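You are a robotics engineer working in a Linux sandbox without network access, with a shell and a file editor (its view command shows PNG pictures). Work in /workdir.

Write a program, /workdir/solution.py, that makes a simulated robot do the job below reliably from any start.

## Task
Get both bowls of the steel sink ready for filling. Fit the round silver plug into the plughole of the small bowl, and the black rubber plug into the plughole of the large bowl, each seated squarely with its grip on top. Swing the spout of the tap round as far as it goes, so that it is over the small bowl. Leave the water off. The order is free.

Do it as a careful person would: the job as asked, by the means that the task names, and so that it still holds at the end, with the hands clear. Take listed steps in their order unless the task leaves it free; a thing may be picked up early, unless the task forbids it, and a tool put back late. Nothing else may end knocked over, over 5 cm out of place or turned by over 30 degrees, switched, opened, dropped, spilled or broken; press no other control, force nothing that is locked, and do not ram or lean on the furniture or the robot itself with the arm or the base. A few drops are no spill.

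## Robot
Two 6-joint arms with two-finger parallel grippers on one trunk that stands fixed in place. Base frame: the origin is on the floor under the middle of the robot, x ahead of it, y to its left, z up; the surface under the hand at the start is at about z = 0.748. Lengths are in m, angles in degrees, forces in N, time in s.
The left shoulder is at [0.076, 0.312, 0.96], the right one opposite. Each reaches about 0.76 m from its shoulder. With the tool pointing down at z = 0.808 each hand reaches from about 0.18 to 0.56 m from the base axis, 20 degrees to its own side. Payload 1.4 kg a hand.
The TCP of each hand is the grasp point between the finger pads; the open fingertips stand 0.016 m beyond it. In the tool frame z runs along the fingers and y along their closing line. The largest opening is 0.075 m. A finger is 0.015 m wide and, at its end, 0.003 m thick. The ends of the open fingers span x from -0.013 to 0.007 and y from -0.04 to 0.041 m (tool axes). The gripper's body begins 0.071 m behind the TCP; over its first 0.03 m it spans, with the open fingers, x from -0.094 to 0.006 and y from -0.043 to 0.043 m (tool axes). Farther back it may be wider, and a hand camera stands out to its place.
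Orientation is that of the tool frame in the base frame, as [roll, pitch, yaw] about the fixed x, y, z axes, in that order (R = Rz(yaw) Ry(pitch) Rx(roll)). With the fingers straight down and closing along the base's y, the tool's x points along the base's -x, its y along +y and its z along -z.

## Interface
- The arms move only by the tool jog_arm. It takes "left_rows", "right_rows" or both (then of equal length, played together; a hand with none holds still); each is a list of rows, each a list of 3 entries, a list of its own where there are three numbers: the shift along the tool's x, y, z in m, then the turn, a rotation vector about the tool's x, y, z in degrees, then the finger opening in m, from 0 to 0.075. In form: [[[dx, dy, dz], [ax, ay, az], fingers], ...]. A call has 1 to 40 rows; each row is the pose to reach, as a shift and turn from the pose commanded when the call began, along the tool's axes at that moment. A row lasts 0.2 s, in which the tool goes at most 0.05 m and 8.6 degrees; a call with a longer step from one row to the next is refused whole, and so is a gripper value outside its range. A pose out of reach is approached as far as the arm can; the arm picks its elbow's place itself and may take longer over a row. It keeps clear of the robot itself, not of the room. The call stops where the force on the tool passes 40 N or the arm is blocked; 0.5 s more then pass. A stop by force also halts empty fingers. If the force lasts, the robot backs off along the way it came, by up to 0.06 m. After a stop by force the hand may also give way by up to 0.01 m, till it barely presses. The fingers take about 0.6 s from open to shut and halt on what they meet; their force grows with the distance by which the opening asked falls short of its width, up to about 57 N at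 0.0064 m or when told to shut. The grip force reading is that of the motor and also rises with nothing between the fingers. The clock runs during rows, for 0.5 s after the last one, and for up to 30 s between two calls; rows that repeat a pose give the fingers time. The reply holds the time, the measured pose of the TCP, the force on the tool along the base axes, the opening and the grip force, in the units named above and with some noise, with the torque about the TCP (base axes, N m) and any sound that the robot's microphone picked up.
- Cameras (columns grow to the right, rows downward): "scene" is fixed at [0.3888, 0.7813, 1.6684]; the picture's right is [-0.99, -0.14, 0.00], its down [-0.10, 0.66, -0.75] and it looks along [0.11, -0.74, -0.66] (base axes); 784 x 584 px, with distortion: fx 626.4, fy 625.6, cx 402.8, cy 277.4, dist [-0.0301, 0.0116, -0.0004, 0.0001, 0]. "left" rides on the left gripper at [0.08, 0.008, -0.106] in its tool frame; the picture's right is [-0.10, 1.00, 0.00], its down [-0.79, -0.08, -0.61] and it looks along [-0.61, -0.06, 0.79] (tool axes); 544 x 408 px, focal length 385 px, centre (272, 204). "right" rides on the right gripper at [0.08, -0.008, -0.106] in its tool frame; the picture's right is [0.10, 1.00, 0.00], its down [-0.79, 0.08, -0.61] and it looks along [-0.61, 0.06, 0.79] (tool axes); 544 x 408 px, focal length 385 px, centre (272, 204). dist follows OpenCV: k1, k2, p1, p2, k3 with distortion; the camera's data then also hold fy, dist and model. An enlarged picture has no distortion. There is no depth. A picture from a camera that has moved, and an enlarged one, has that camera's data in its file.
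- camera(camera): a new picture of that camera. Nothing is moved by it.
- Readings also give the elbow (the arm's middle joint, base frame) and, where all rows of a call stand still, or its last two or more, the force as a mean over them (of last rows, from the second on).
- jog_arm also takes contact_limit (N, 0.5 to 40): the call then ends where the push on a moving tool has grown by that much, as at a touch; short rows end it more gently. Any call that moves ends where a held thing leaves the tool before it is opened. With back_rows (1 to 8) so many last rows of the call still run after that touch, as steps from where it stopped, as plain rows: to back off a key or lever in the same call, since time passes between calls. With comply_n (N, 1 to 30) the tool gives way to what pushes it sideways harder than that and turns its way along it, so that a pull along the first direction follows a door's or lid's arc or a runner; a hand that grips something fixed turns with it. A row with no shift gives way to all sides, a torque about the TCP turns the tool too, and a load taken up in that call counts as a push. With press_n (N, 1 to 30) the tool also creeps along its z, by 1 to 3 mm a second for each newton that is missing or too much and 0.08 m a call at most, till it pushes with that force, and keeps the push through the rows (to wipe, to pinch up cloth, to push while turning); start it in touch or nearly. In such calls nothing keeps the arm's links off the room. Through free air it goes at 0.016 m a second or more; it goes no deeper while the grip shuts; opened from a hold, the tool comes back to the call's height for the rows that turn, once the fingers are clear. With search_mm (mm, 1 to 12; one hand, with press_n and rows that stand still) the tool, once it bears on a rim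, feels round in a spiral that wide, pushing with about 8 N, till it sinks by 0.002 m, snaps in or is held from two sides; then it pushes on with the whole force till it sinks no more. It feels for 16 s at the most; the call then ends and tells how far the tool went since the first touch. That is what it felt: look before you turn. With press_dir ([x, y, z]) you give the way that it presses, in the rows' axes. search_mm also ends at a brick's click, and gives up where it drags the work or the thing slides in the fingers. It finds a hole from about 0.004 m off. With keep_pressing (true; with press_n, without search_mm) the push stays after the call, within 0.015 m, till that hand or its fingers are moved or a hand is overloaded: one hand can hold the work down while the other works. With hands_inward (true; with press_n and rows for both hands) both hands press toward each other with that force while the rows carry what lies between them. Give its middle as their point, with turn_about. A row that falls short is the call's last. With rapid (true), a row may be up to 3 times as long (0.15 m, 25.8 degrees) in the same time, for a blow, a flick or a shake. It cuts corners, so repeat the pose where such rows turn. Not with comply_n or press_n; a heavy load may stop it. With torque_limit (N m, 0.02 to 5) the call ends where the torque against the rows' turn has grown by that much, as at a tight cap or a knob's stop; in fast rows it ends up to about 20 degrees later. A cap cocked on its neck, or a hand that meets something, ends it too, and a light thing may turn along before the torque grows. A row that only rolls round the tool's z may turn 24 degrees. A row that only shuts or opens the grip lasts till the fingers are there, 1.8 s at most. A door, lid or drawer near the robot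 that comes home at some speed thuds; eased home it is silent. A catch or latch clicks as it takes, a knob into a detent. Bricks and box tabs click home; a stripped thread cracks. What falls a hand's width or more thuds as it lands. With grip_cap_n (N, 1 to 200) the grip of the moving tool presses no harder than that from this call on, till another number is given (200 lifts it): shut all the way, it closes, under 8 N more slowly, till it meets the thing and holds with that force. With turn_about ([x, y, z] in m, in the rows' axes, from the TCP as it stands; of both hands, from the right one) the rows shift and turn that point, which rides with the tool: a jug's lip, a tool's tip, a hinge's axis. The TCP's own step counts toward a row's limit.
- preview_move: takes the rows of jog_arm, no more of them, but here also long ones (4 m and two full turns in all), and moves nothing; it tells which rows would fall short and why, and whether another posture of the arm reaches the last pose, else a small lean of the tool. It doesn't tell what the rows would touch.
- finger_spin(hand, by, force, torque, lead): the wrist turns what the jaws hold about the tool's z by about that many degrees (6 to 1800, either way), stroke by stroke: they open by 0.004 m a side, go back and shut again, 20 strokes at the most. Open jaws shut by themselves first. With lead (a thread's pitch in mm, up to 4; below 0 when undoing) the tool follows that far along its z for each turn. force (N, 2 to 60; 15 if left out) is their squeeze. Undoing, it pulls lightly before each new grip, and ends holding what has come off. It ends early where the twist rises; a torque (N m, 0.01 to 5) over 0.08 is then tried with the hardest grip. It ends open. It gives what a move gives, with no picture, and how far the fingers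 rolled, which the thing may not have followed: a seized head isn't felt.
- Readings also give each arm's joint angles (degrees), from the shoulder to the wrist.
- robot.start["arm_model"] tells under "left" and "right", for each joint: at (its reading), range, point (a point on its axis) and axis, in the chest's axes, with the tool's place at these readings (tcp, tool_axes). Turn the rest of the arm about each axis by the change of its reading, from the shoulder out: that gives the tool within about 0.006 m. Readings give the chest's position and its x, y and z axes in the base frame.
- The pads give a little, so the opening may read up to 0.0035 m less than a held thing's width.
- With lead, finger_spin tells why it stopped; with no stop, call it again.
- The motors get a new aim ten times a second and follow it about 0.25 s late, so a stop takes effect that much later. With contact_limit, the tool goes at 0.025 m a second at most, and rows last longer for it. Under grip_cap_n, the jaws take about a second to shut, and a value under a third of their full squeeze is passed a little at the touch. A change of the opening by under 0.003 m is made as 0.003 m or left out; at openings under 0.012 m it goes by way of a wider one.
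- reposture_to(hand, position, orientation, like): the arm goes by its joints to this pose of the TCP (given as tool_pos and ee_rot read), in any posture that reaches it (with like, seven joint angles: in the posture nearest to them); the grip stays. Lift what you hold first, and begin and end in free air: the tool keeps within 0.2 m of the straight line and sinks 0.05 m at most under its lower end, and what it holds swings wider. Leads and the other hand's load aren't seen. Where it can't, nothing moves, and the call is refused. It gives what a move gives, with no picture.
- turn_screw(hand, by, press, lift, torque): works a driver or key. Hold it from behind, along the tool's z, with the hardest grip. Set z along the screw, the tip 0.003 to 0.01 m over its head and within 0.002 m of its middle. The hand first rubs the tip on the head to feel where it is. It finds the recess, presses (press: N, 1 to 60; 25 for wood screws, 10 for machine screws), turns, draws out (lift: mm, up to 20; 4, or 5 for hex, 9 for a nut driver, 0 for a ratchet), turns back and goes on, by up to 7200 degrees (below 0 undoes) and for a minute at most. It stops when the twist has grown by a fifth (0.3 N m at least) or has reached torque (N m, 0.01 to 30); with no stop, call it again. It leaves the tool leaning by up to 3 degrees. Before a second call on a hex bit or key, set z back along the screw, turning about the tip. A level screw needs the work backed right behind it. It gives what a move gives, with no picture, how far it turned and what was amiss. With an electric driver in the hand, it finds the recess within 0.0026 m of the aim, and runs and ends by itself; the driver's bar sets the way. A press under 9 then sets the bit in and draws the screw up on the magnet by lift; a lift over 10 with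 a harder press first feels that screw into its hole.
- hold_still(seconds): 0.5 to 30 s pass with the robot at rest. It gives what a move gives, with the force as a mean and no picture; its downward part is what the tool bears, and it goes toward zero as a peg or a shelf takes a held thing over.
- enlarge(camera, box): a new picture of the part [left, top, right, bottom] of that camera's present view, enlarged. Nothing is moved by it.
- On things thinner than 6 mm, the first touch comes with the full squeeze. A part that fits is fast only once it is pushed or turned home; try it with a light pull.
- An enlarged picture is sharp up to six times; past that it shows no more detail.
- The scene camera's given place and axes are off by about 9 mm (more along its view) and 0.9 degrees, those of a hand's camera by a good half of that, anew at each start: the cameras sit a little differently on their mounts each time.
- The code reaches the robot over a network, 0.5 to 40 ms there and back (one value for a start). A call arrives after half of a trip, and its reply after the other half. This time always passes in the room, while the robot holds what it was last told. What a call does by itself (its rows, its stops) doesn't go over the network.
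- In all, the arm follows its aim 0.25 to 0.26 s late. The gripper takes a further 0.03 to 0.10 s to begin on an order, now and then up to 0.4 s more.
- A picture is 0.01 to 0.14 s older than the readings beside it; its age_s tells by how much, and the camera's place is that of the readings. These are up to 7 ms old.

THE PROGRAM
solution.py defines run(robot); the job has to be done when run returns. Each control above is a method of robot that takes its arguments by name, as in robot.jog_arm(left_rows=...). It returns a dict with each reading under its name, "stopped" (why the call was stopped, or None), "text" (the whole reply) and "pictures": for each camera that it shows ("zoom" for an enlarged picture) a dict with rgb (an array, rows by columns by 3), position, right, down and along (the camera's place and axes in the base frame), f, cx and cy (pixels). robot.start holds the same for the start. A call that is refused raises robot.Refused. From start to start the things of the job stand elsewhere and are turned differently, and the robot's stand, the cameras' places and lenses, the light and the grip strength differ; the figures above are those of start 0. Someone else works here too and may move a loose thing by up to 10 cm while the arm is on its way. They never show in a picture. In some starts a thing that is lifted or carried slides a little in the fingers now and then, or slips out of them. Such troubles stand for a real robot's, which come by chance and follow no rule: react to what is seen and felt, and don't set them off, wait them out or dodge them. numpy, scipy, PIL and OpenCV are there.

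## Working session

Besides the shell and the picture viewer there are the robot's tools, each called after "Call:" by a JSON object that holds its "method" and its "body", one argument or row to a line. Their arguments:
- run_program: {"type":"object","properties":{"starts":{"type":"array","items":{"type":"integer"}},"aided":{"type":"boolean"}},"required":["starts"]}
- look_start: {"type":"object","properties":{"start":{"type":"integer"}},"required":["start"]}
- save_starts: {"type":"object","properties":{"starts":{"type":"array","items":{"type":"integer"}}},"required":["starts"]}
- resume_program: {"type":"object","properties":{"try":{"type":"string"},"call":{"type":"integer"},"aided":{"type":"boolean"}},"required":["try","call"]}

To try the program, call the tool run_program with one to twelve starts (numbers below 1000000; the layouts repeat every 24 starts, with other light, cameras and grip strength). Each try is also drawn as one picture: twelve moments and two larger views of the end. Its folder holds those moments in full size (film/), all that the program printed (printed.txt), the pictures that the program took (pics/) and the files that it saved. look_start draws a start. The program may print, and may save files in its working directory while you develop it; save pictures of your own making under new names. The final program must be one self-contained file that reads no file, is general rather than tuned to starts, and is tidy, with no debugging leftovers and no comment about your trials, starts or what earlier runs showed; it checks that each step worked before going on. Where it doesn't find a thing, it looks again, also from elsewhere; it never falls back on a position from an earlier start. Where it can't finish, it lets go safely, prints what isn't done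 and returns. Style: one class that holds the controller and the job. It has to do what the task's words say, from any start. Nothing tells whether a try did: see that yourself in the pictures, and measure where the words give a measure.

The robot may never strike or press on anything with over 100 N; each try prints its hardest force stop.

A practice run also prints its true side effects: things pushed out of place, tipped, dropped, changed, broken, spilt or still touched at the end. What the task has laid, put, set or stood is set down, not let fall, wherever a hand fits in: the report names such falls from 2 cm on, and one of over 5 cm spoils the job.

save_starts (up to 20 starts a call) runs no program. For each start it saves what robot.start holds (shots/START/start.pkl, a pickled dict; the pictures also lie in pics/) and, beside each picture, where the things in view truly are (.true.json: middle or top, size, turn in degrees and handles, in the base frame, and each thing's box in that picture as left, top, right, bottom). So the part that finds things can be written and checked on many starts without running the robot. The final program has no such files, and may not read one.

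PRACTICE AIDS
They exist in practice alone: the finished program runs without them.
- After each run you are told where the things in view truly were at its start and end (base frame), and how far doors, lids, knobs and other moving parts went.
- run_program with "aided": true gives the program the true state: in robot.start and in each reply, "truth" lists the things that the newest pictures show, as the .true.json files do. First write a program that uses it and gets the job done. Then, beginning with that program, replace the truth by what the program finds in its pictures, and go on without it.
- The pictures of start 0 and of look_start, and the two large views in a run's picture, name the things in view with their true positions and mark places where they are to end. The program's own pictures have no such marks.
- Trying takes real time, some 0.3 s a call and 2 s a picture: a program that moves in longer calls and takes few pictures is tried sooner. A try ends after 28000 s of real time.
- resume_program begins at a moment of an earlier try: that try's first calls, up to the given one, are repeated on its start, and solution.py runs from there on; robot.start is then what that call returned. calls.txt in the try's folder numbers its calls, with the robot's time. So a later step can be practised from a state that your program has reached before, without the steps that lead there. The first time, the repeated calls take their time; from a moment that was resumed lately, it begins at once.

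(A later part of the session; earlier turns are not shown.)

View /tmp/m0.png

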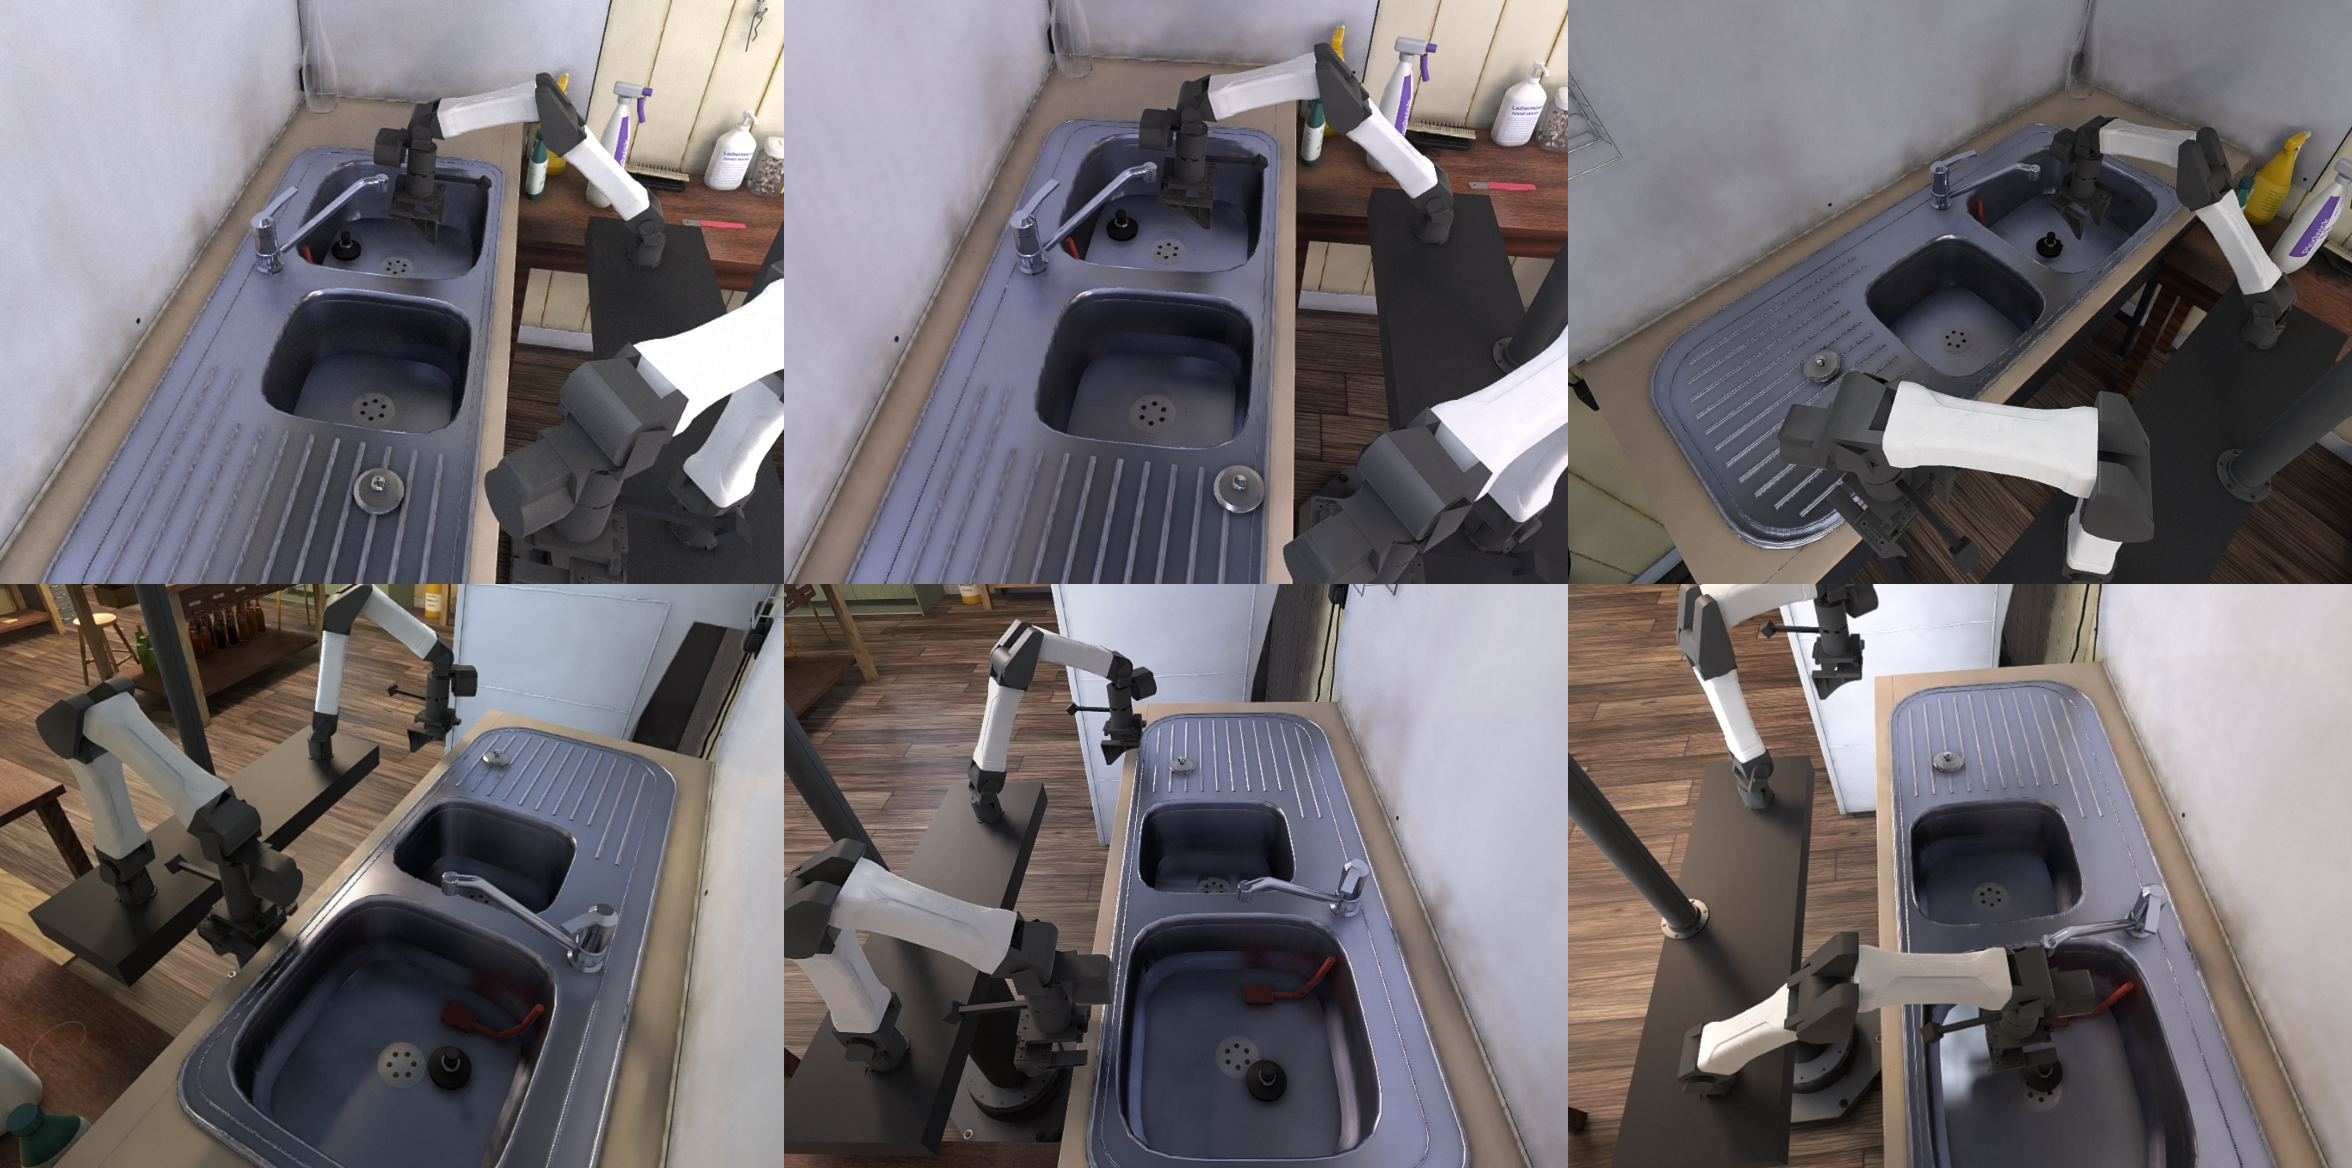

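View /tmp/m1.png

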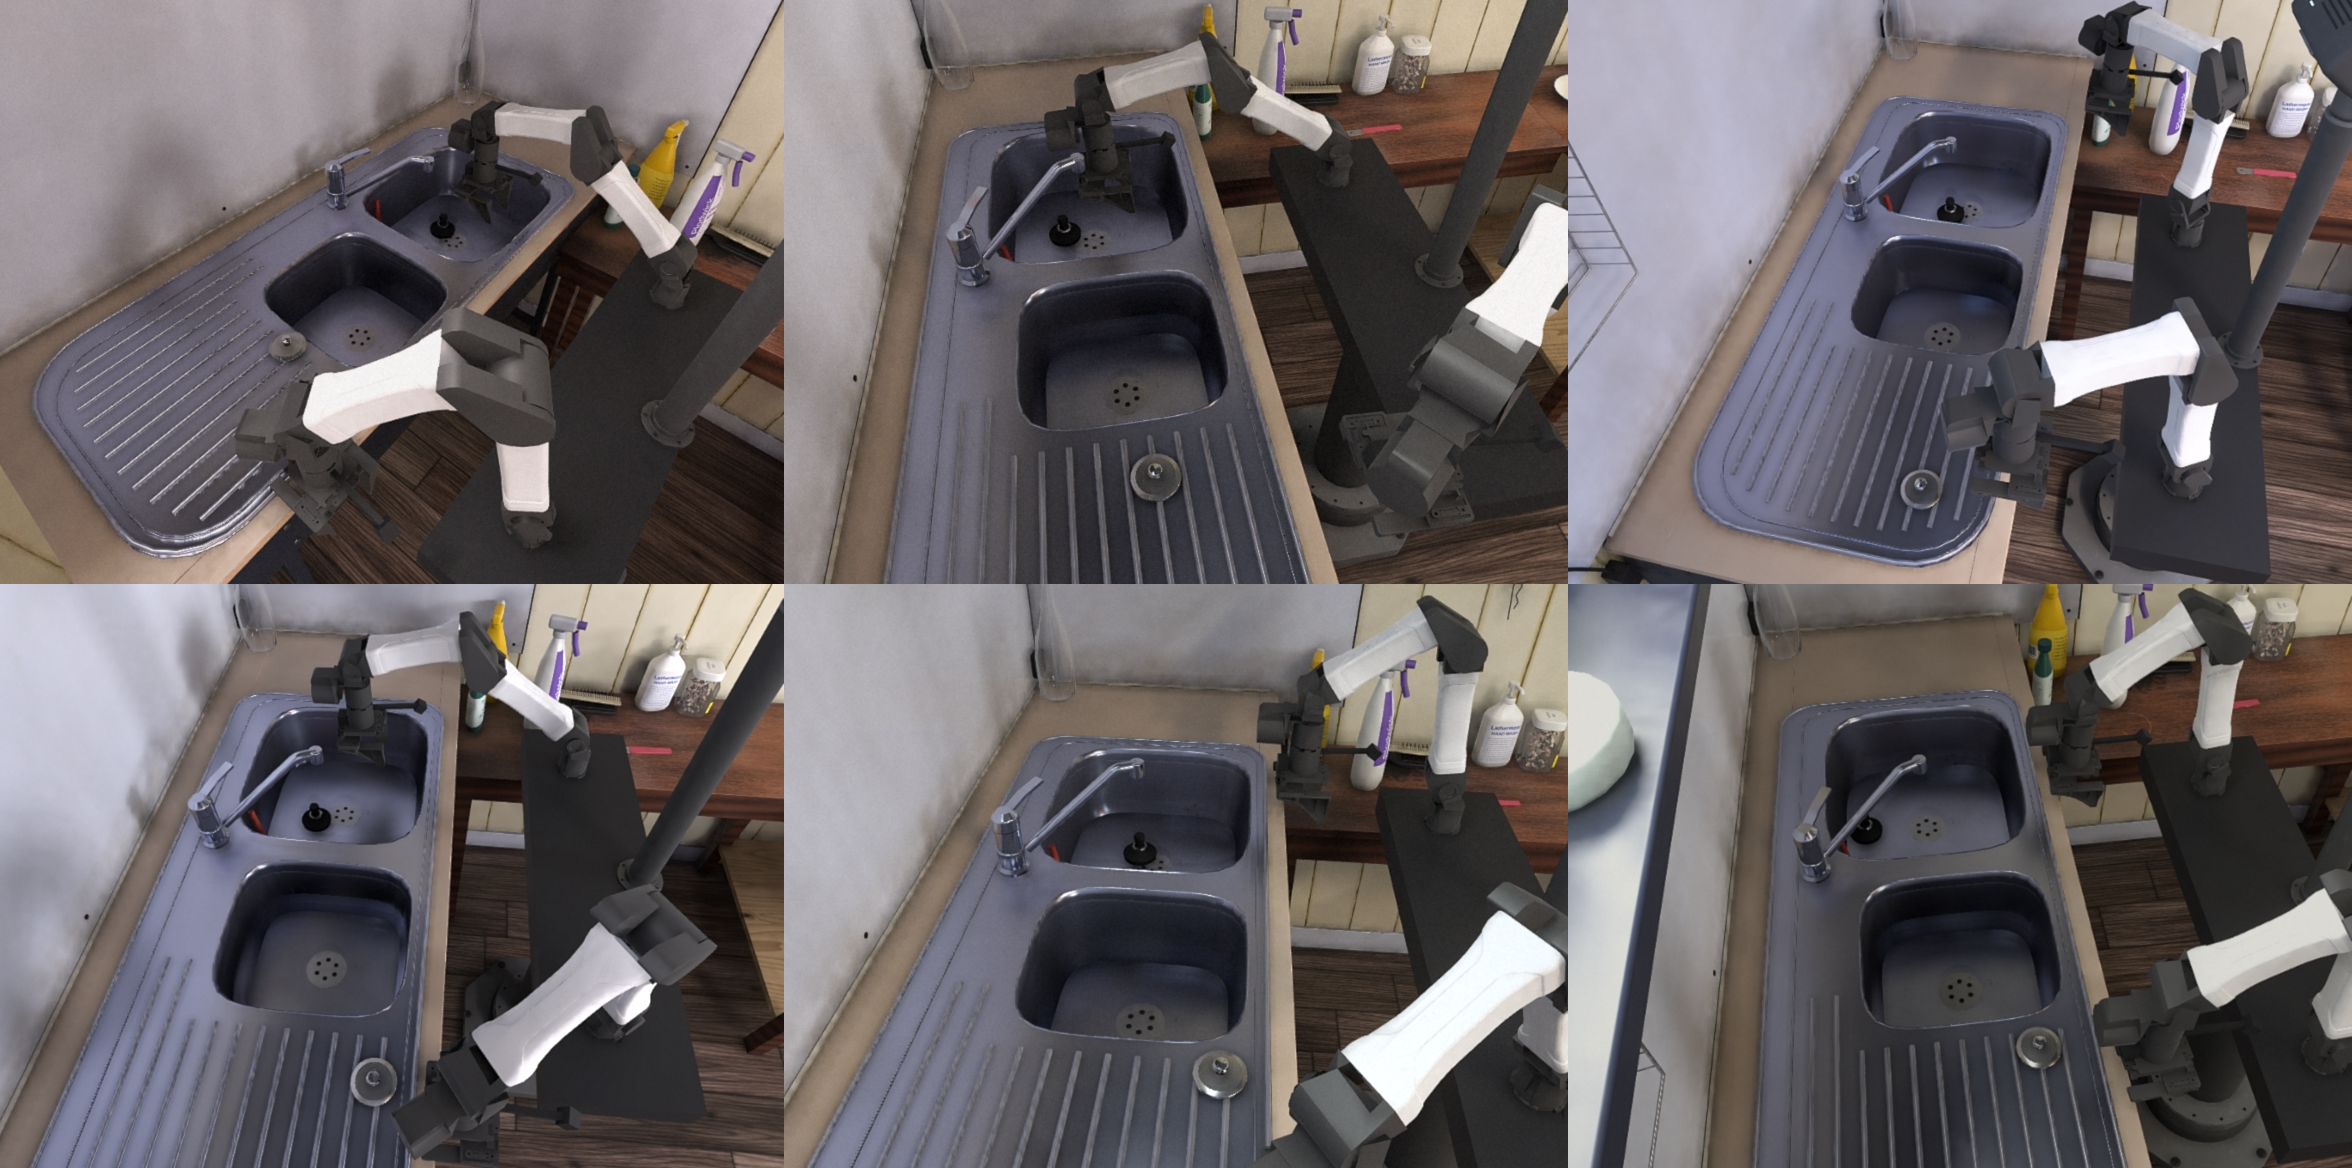

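View /tmp/m2.png

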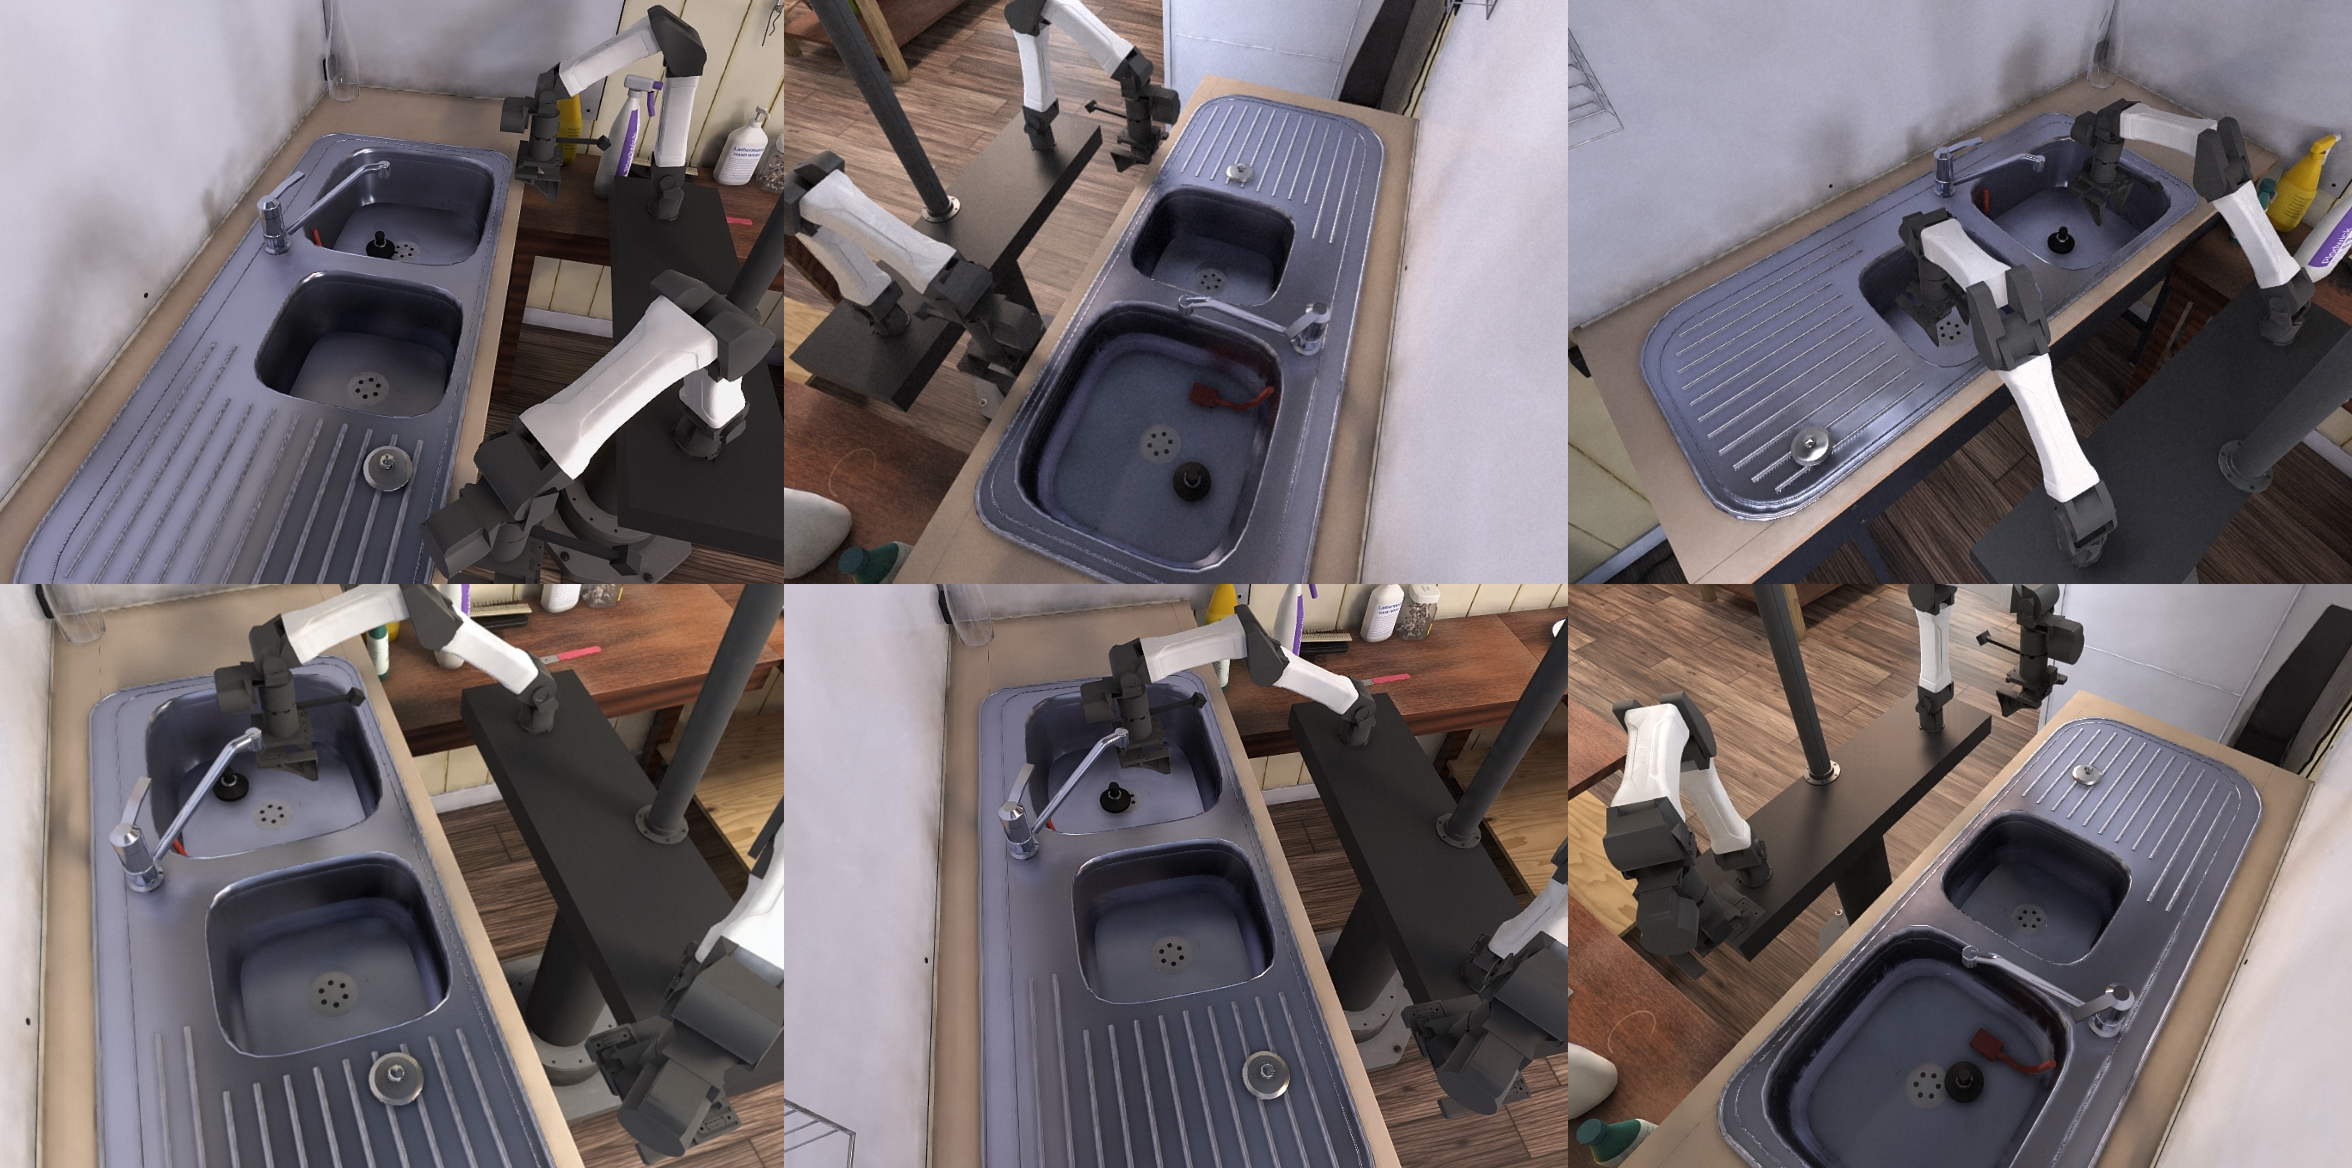

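View /tmp/m3.png

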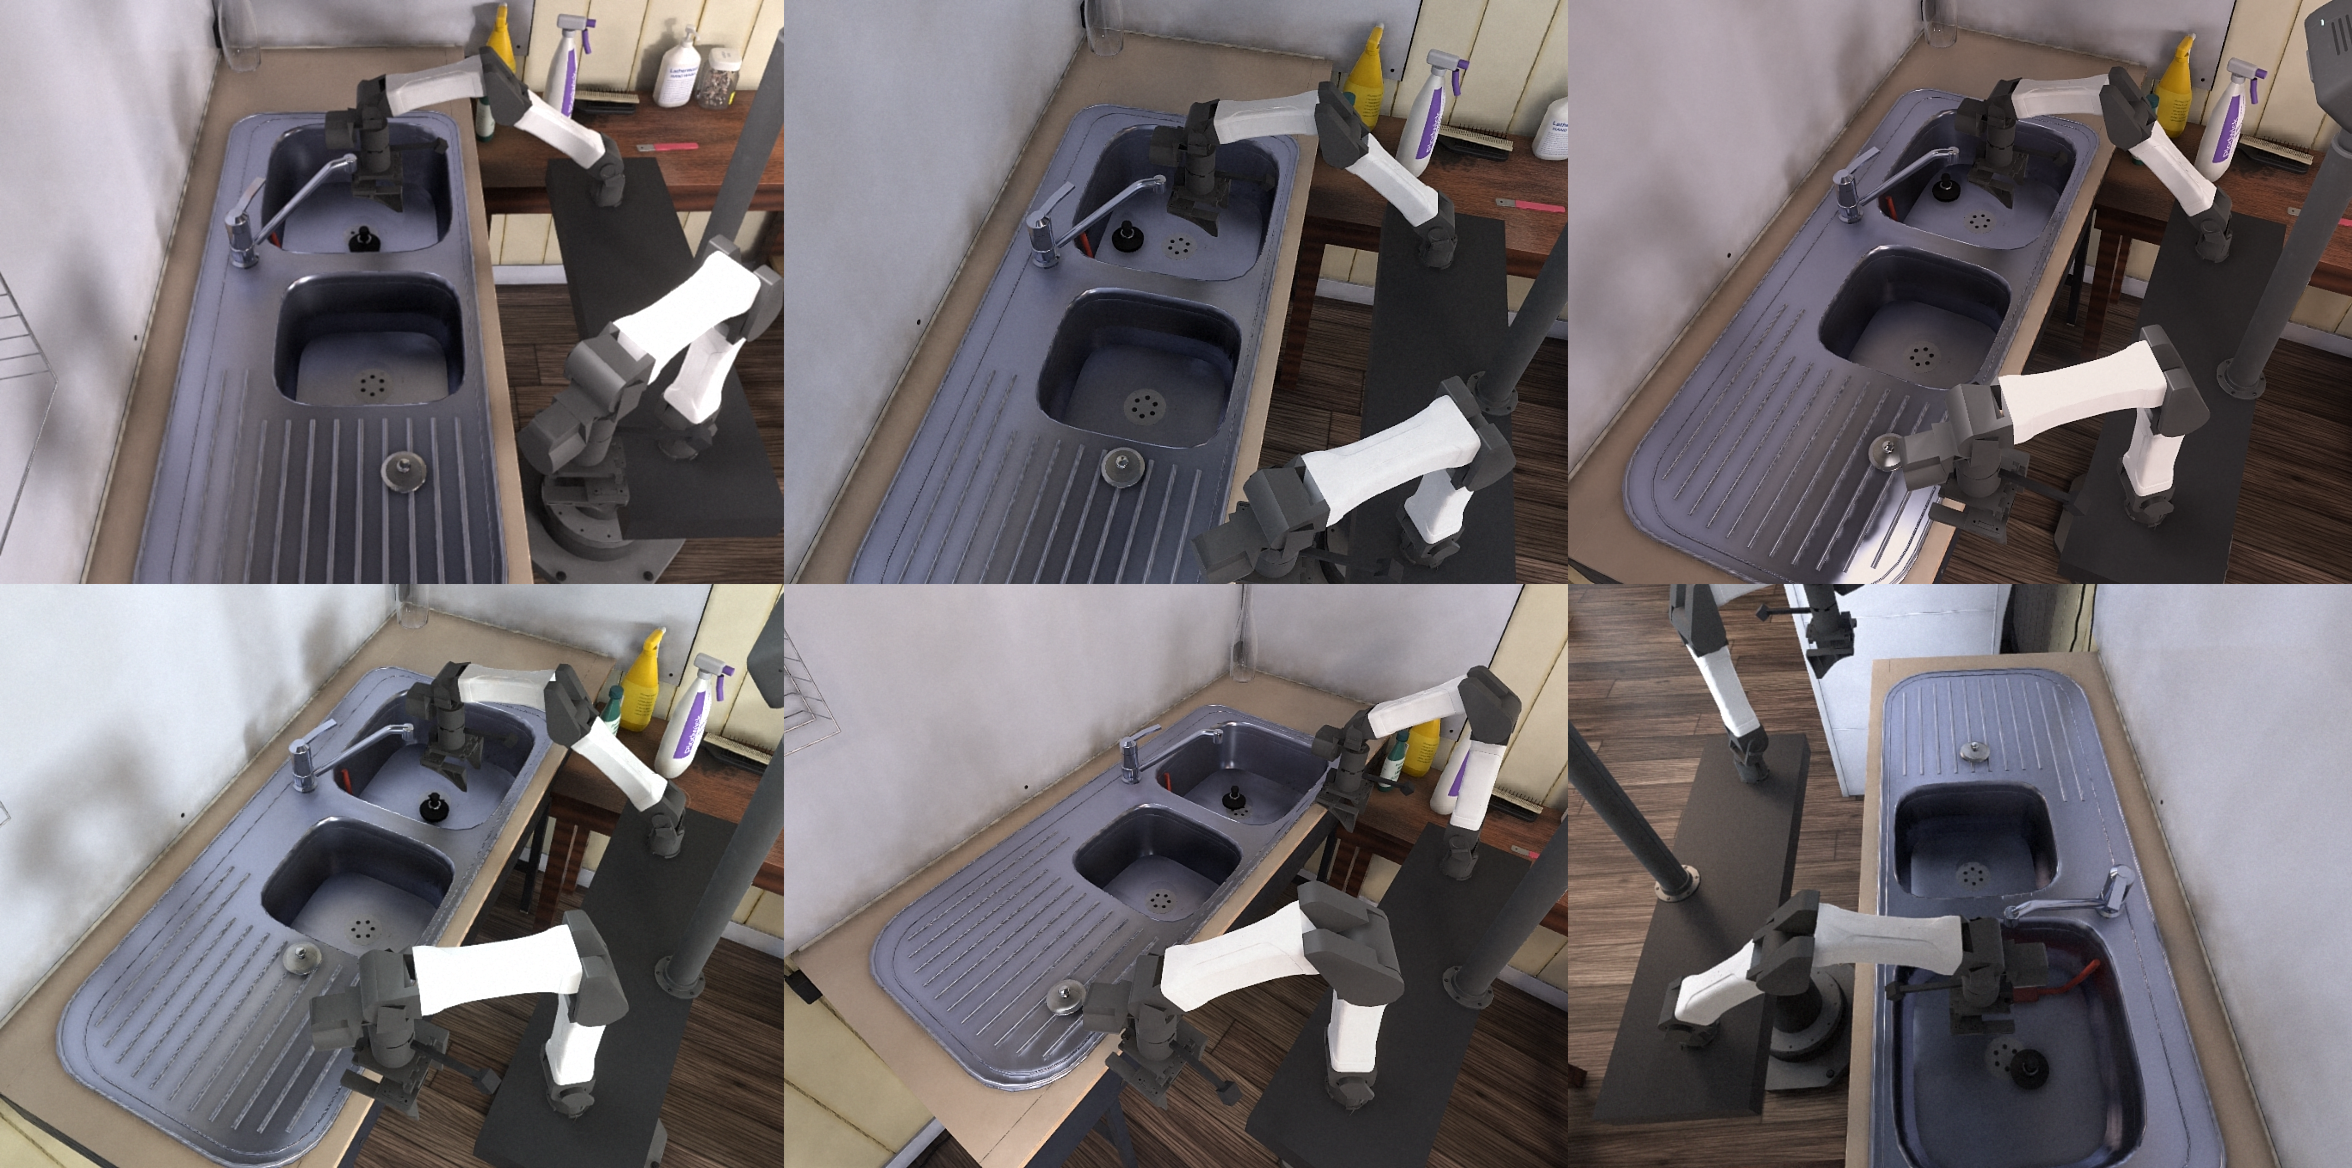

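```bash
mkdir -p /workdir/dev; cd /workdir/dev; cat > common.py <<'E'
import pickle, json, numpy as np, cv2
def load(i):
    s=pickle.load(open(f'/workdir/shots/{i}/start.pkl','rb'))
    th={}
    for c in ['scene','left','right']:
        for t in json.load(open(f'/workdir/shots/{i}/pics/000_{c}.true.json'))['things']:
            th.setdefault(t['name'],t)
    return s,th
def project(p,P):
    P=np.asarray(P,float)
    d=P-np.asarray(p['position'])
    z=d@np.asarray(p['along']); x=d@np.asarray(p['right'])/z; y=d@np.asarray(p['down'])/z
    if 'dist' in p:
        k1,k2,p1,p2,k3=p['dist']; r2=x*x+y*y
        g=1+k1*r2+k2*r2*r2+k3*r2**3
        x,y=x*g+2*p1*x*y+p2*(r2+2*x*x), y*g+p1*(r2+2*y*y)+2*p2*x*y
    return np.stack([p['f']*x+p['cx'],p.get('fy',p['f'])*y+p['cy']],-1)
def ray(p,uv):
    uv=np.asarray(uv,float)
    x=(uv[...,0]-p['cx'])/p['f']; y=(uv[...,1]-p['cy'])/p.get('fy',p['f'])
    if 'dist' in p:
        k1,k2,p1,p2,k3=p['dist']; x0,y0=x,y
        for _ in range(6):
            r2=x*x+y*y; g=1+k1*r2+k2*r2*r2+k3*r2**3
            x,y=(x0-2*p1*x*y-p2*(r2+2*x*x))/g,(y0-p1*(r2+2*y*y)-2*p2*x*y)/g
    return x[...,None]*np.asarray(p['right'])+y[...,None]*np.asarray(p['down'])+np.asarray(p['along'])
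def hit(p,uv,z):
    r=ray(p,uv); o=np.asarray(p['position'])
    return o+r*((z-o[2])/r[...,2])[...,None]
def rectify(p,org,z,xr,yr,res):
    xs=np.arange(xr[1],xr[0],-res); ys=np.arange(yr[1],yr[0],-res)
    X,Y=np.meshgrid(xs,ys,indexing='ij')
    uv=project(p,np.stack([X+org[0],Y+org[1],np.full_like(X,z)],-1)).astype(np.float32)
    return cv2.remap(p['rgb'],uv[...,0],uv[...,1],cv2.INTER_CUBIC)
def grid(im,xr,yr,res,step=0.05):
    im=im.copy()
    for x in np.arange(np.ceil(xr[0]/step)*step,xr[1],step):
        r=int(round((xr[1]-x)/res)); cv2.putText(im,f'{x:.2f}',(0,r),0,0.4,(255,255,0),1)
        for y in np.arange(np.ceil(yr[0]/step)*step,yr[1],step):
            c=int(round((yr[1]-y)/res)); cv2.drawMarker(im,(c,r),(0,255,0),cv2.MARKER_CROSS,5)
    for y in np.arange(np.ceil(yr[0]/step)*step,yr[1],step):
        c=int(round((yr[1]-y)/res)); cv2.putText(im,f'{y:.2f}',(c-14,12),0,0.35,(255,255,0),1)
    return im
def save(path,im): cv2.imwrite(path,np.ascontiguousarray(im[...,::-1]) if im.ndim==3 else im)
E
python -c "
from common import *
xr=(-0.27,0.38); yr=(-0.4,1.1); res=0.001
ims=[]
for i in [8,4]:
    s,th=load(i); o=th['large bowl plughole']['top']
    ims.append(grid(rectify(s['pictures']['scene'],o,0.903,xr,yr,res),xr,yr,res))
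save('/tmp/r.png',np.vstack(ims))
"
```

```text
(no output)
```

View /tmp/r.png

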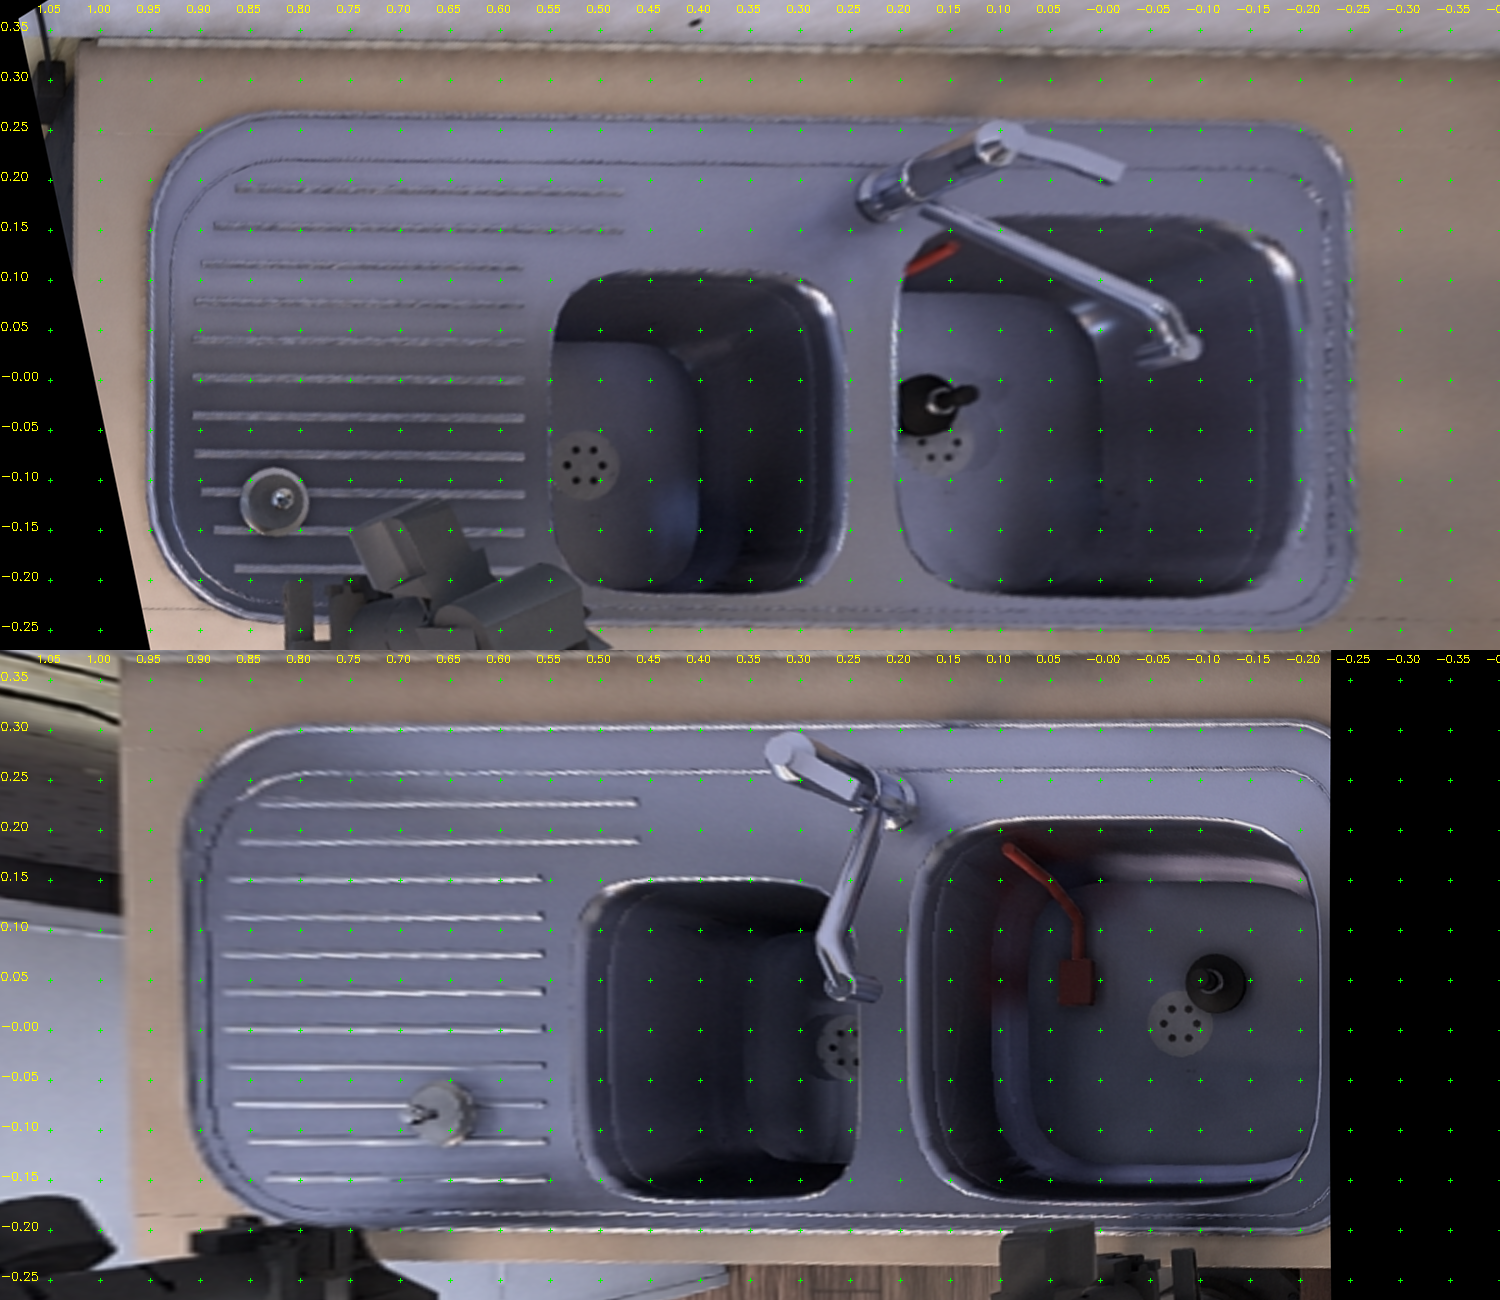

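```bash
cd /workdir/dev; cat > kin.py <<'E'
import numpy as np
from scipy.spatial.transform import Rotation as Rot
RANGE=np.array([[-148,173],[-88,118],[2,175],[-88,88],[2,178],[-118,118]],float)
def pose_R(yaw,lean,roll=0):
    """fingers lean forward from straight down by lean, heading yaw"""
    return (Rot.from_euler('z',yaw,degrees=True)*Rot.from_euler('y',180-lean,degrees=True)*Rot.from_euler('z',roll,degrees=True)).as_matrix()
def ik(hand,p,R):
    base=np.array([0.06,0.3 if hand=='left' else -0.3,0.96])
    W=p+R@np.array([-0.044,0,-0.1666])-base
    q1=np.arctan2(W[1],W[0]); er=np.array([np.cos(q1),np.sin(q1),0]); et=np.array([-er[1],er[0],0]); ez=np.array([0,0,1.])
    z=R[:,2]
    q6=np.arcsin(z@et)
    s=np.arctan2(z@er,z@ez)%(2*np.pi)
    a=np.sin(s)*er+np.cos(s)*ez
    x0=np.cos(s)*er-np.sin(s)*ez
    y0=np.cross(z,x0)
    q7=np.arctan2(R[:,0]@y0,R[:,0]@x0)
    V=W-0.074*a
    r=V@er-0.02; h=V[2]; d=np.hypot(r,h)
    l1,l2=0.264,0.2522
    c=np.clip((d*d+l1*l1-l2*l2)/(2*d*l1),-1,1)
    e1=np.arctan2(h,r)+np.arccos(c)
    E=np.array([l1*np.cos(e1),l1*np.sin(e1)])
    e2=np.arctan2(h-E[1],r-E[0])
    q2=90-np.degrees(e1); q4=103.77-q2-np.degrees(e2); q5=np.degrees(s)-q2-q4
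    return np.array([np.degrees(q1),q2,q4,q5,90+np.degrees(q6),np.degrees(q7)]),d, base+er*(0.02+E[0])+ez*E[1], base+V
if __name__=='__main__':
    from common import *
    for i in [0,4,14]:
        s,th=load(i)
        for h in ['left','right']:
            R=Rot.from_euler('xyz',s[h+'_ee_rot'],degrees=True).as_matrix()
            q,d,E,V=ik(h,np.array(s[h+'_tool_pos']),R)
            print(q.round(1),s[h+'_joint angles'],round(d,3),E.round(3),s[h+'_elbow'])
    for i in range(24):
        s,th=load(i); o=np.array(th['large bowl plughole']['top'])
        out=[]
        for h,p in [('left',np.array(th['plug']['centre'])+[0,0,.01]),('left',o+[-.03,.405,.022]),('right',np.array(th['large bowl plug']['centre'])+[0,0,.015]),('right',o+[0,0,.043])]:
            b=np.array([0.06,0.3 if h=='left' else -0.3]); yaw=np.degrees(np.arctan2(p[1]-b[1],p[0]-b[0]))
            for lean in range(0,90):
                if ik(h,p,pose_R(yaw,lean))[1]<0.505: break
            out.append((int(yaw),lean))
        print(i,out)
E
python kin.py
cd /workdir; cat > solution.py <<'E'
import sys, os, pickle
sys.path.insert(0,'/workdir/dev')
import numpy as np
def run(robot):
    print(os.getcwd(), os.listdir('.'))
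    try:
        import kin
        print('import ok')
    except Exception as e: print(e)
    print([a for a in dir(robot) if not a.startswith('_')])
    r=robot.enlarge(camera='scene',box=[350,90,510,250]); print(r['text'], {k:(v if k!='rgb' else v.shape) for k,v in r['pictures']['zoom'].items()})
    r=robot.enlarge(camera='scene',box=[240,160,400,280])
    r=robot.enlarge(camera='scene',box=[320,215,430,290])
    r=robot.enlarge(camera='scene',box=[330,455,430,530])
    r=robot.enlarge(camera='right',box=[150,110,350,350]); print(r['text'], {k:(v if k!='rgb' else v.shape) for k,v in r['pictures']['zoom'].items()})
    r=robot.jog_arm(right_rows=[[[0,0,-0.03*k],[0,0,0],0.075] for k in range(1,5)]); print(r['text'], r.keys(), list(r['pictures']))
    r=robot.hold_still(seconds=0.5); print(r['text'])
    r=robot.preview_move(right_rows=[[[-0.3,0,0],[0,0,0],0.075]]); print(r['text'], r.keys())
    r=robot.camera(camera='right'); print(r['text'], r.keys())
E
```

```text
[36.1  1.4 90.7 87.8 90.6 35.8] [-36.2, 1.4, 0.0, 90.8, 87.7, 90.6, -35.9] 0.404 [0.082 0.316 1.224] [0.081, 0.3162, 1.2239]
[-0.2 52.3 52.1 75.4 89.8 -0.2] [-0.2, 52.2, 0.0, 52.2, 75.4, 90.2, -0.2] 0.488 [ 0.289 -0.301  1.121] [0.2891, -0.301, 1.122]
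[35.7 28.4 90.  61.1 89.9 35.5] [-35.7, 28.3, 0.0, 90.1, 61.0, 89.8, -35.5] 0.406 [0.178 0.385 1.192] [0.1779, 0.3851, 1.1921]
[  0.3   7.8 118.3  53.6  90.5  -0.2] [0.2, 7.9, 0.0, 118.3, 53.5, 89.5, -0.2] 0.316 [ 0.116 -0.3    1.222] [0.116, -0.3, 1.2221]
[-12.2  51.6  54.1  74.1  90.4 -12.1] [12.2, 51.6, 0.0, 54.2, 74.0, 90.3, 12.1] 0.485 [0.282 0.252 1.124] [0.2819, 0.2519, 1.1241]
[-0.2 52.3 53.  74.6 90.4 -0.3] [-0.2, 52.2, 0.0, 53.1, 74.5, 89.6, -0.3] 0.486 [ 0.289 -0.301  1.122] [0.289, -0.3011, 1.1222]
0 [(6, 0), (-22, 14), (-3, 43), (0, 12)]
1 [(0, 0), (-22, 14), (-5, 38), (0, 12)]
2 [(9, 28), (-22, 14), (2, 13), (0, 12)]
3 [(16, 7), (-20, 25), (2, 41), (0, 24)]
4 [(15, 13), (-15, 21), (0, 35), (4, 24)]
5 [(2, 0), (-26, 18), (-3, 15), (-5, 13)]
6 [(3, 14), (-16, 10), (2, 24), (4, 13)]
7 [(4, 9), (-22, 14), (-3, 27), (0, 12)]
8 [(16, 1), (-31, 24), (-8, 23), (-11, 15)]
9 [(21, 0), (-11, 7), (11, 30), (10, 14)]
10 [(6, 0), (-15, 21), (1, 31), (4, 24)]
11 [(-5, 3), (-24, 29), (-4, 59), (-5, 24)]
12 [(22, 10), (-5, 17), (14, 42), (14, 28)]
13 [(2, 25), (-20, 25), (-4, 44), (0, 24)]
14 [(31, 3), (-16, 10), (6, 11), (4, 13)]
15 [(2, 5), (-22, 14), (-8, 29), (0, 12)]
16 [(12, 0), (-22, 14), (0, 17), (0, 12)]
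17 [(2, 2), (-31, 24), (-6, 25), (-11, 15)]
18 [(9, 3), (-22, 14), (3, 10), (0, 12)]
19 [(0, 9), (-22, 14), (0, 39), (0, 12)]
20 [(11, 0), (-22, 14), (-6, 40), (0, 12)]
21 [(0, 16), (-22, 14), (3, 9), (0, 12)]
22 [(20, 11), (-20, 25), (-2, 32), (0, 24)]
23 [(-1, 19), (-26, 18), (-8, 23), (-5, 13)]
```

Call:
{"method": "run_program", "body": {
  "starts": [0],
  "aided": true
}}

```text
start 0: the program ran to its end; ended at 3 s after 9 calls; force stops 0; side effects: mixer spout was not taken as far as it goes; picture: runs/003_start0/film.png
truly, at the start (base frame, m): plug middle [0.491, 0.348, 0.919], turned -136.0 degrees; small bowl plughole top [0.555, 0.1, 0.748], turned -90.0 degrees; large bowl plug middle [0.712, -0.34, 0.776], turned -140.0 degrees; large bowl plughole top [0.585, -0.305, 0.748], turned -90.0 degrees; tap spout middle [0.664, -0.143, 1.017], turned to 50.0 degrees (shut 0.0, open 115.0); pot scraper middle [0.683, -0.184, 0.815], turned -90.0 degrees; mixer tap lever middle [0.787, -0.094, 1.009], turned to -0.0 degrees (shut 0.0, open 28.0); dish liquid bottle middle [0.28, -0.655, 0.852], turned -100.0 degrees
truly, at the end (base frame, m): plug middle [0.491, 0.348, 0.919], turned -136.0 degrees; small bowl plughole top [0.555, 0.1, 0.748], turned -90.0 degrees; large bowl plug middle [0.712, -0.34, 0.776], turned -140.0 degrees; large bowl plughole top [0.585, -0.305, 0.748], turned -90.0 degrees; tap spout middle [0.664, -0.143, 1.017], turned to 50.0 degrees (shut 0.0, open 115.0); pot scraper middle [0.683, -0.184, 0.815], turned -90.0 degrees; mixer tap lever middle [0.787, -0.094, 1.009], turned to -0.0 degrees (shut 0.0, open 28.0); dish liquid bottle middle [0.28, -0.655, 0.852], turned -100.0 degrees
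truly, parts that move: tap spout turns from 0 (shut) to 115 (open) degrees: 50 at the start, 50 to 50 on the way, 50 at the end; mixer tap lever turns from 0 (shut) to 28 (open) degrees: -0 at the start, -0 to -0 on the way, -0 at the end
ft_tool_pos: [0.2362, 0.4628, 1.0343]
left_ee_rot: [179.5, -0.3, -179.7]
left_ft_force: [-0.1, -0.3, -0.6]
left_wrist_torque: [0.0, -0.02, 0.03]
left_grip_width: 0.0749
left_grip_force: 0.1
left_joint angles: [-36.2, 1.4, 0.0, 90.8, 87.7, 90.6, -35.9]
left_elbow: [0.081, 0.3162, 1.2239]
right_tool_pos: [0.4965, -0.303, 0.9282]
right_ee_rot: [-179.8, 0.4, 179.9]
right_ft_force: [11.5, 0.1, 2.7]
right_wrist_torque: [0.01, 0.07, 0.0]
right_grip_width: 0.0749
right_grip_force: 0.0
right_joint angles: [-0.3, 53.4, 0.0, 38.5, 87.7, 90.2, -0.2]
right_elbow: [0.292, -0.3011, 1.1171]
right hand out of reach, approached as far as the arm can: row 2 (row 2: joint 4 at its end (1 is at the shoulder); short by 0.008 m and 0.0 degrees)
right joints allow a turn about the tool's z of: [120.0, -120.0]
chest position: [0.0001, 0.0, 0.9598]
chest axes: [[1.0, 0.0, 0.0], [0.0, 1.0, 0.0], [0.0, 0.0, 1.0]] dict_keys(['stopped', 'text', 'time_s', 'left_tool_pos', 'left_ee_rot', 'left_ft_force', 'left_wrist_torque', 'left_grip_width', 'left_grip_force', 'left_joint angles', 'left_elbow', 'right_tool_pos', 'right_ee_rot', 'right_ft_force', 'right_wrist_torque', 'right_grip_width', 'right_grip_force', 'right_joint angles', 'right_elbow', 'right hand out of reach, approached as far as the arm can', "right joints allow a turn about the tool's z of", 'chest position', 'chest axes', 'truth', 'pictures']) []
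time_s: 2.5
left_tool_pos: [0.2362, 0.4627, 1.0343]
left_ee_rot: [179.5, -0.3, -179.7]
left_ft_force: [0.8, -0.1, -0.8]
left_mean force: [-0.08, -0.2, -0.02]
left_wrist_torque: [0.03, 0.02, -0.01]
left_grip_width: 0.0749
left_grip_force: 0.0
left_joint angles: [-36.2, 1.4, 0.0, 90.8, 87.7, 90.6, -35.9]
left_elbow: [0.081, 0.3162, 1.2239]
right_tool_pos: [0.4961, -0.3027, 0.9274]
right_ee_rot: [-179.8, 0.2, 179.9]
right_ft_force: [3.0, -0.1, 1.2]
right_mean force: [3.87, -0.08, 1.05]
right_wrist_torque: [0.01, -0.01, -0.01]
right_grip_width: 0.0749
right_grip_force: 0.1
right_joint angles: [-0.3, 53.5, 0.0, 38.7, 87.6, 90.2, -0.2]
right_elbow: [0.292, -0.3011, 1.1171]
chest position: [0.0001, 0.0, 0.9598]
chest axes: [[1.0, 0.0, 0.0], [0.0, 1.0, 0.0], [0.0, 0.0, 1.0]]
right hand would fall short: row 1 (row 1: joint 4 at its end (1 is at the shoulder); short by 0.299 m and 0.0 degrees; no clear posture reaches the last pose from here) dict_keys(['stopped', 'text', 'right hand would fall short', 'truth', 'pictures'])
taken dict_keys(['stopped', 'text', 'taken', 'truth', 'pictures'])
```

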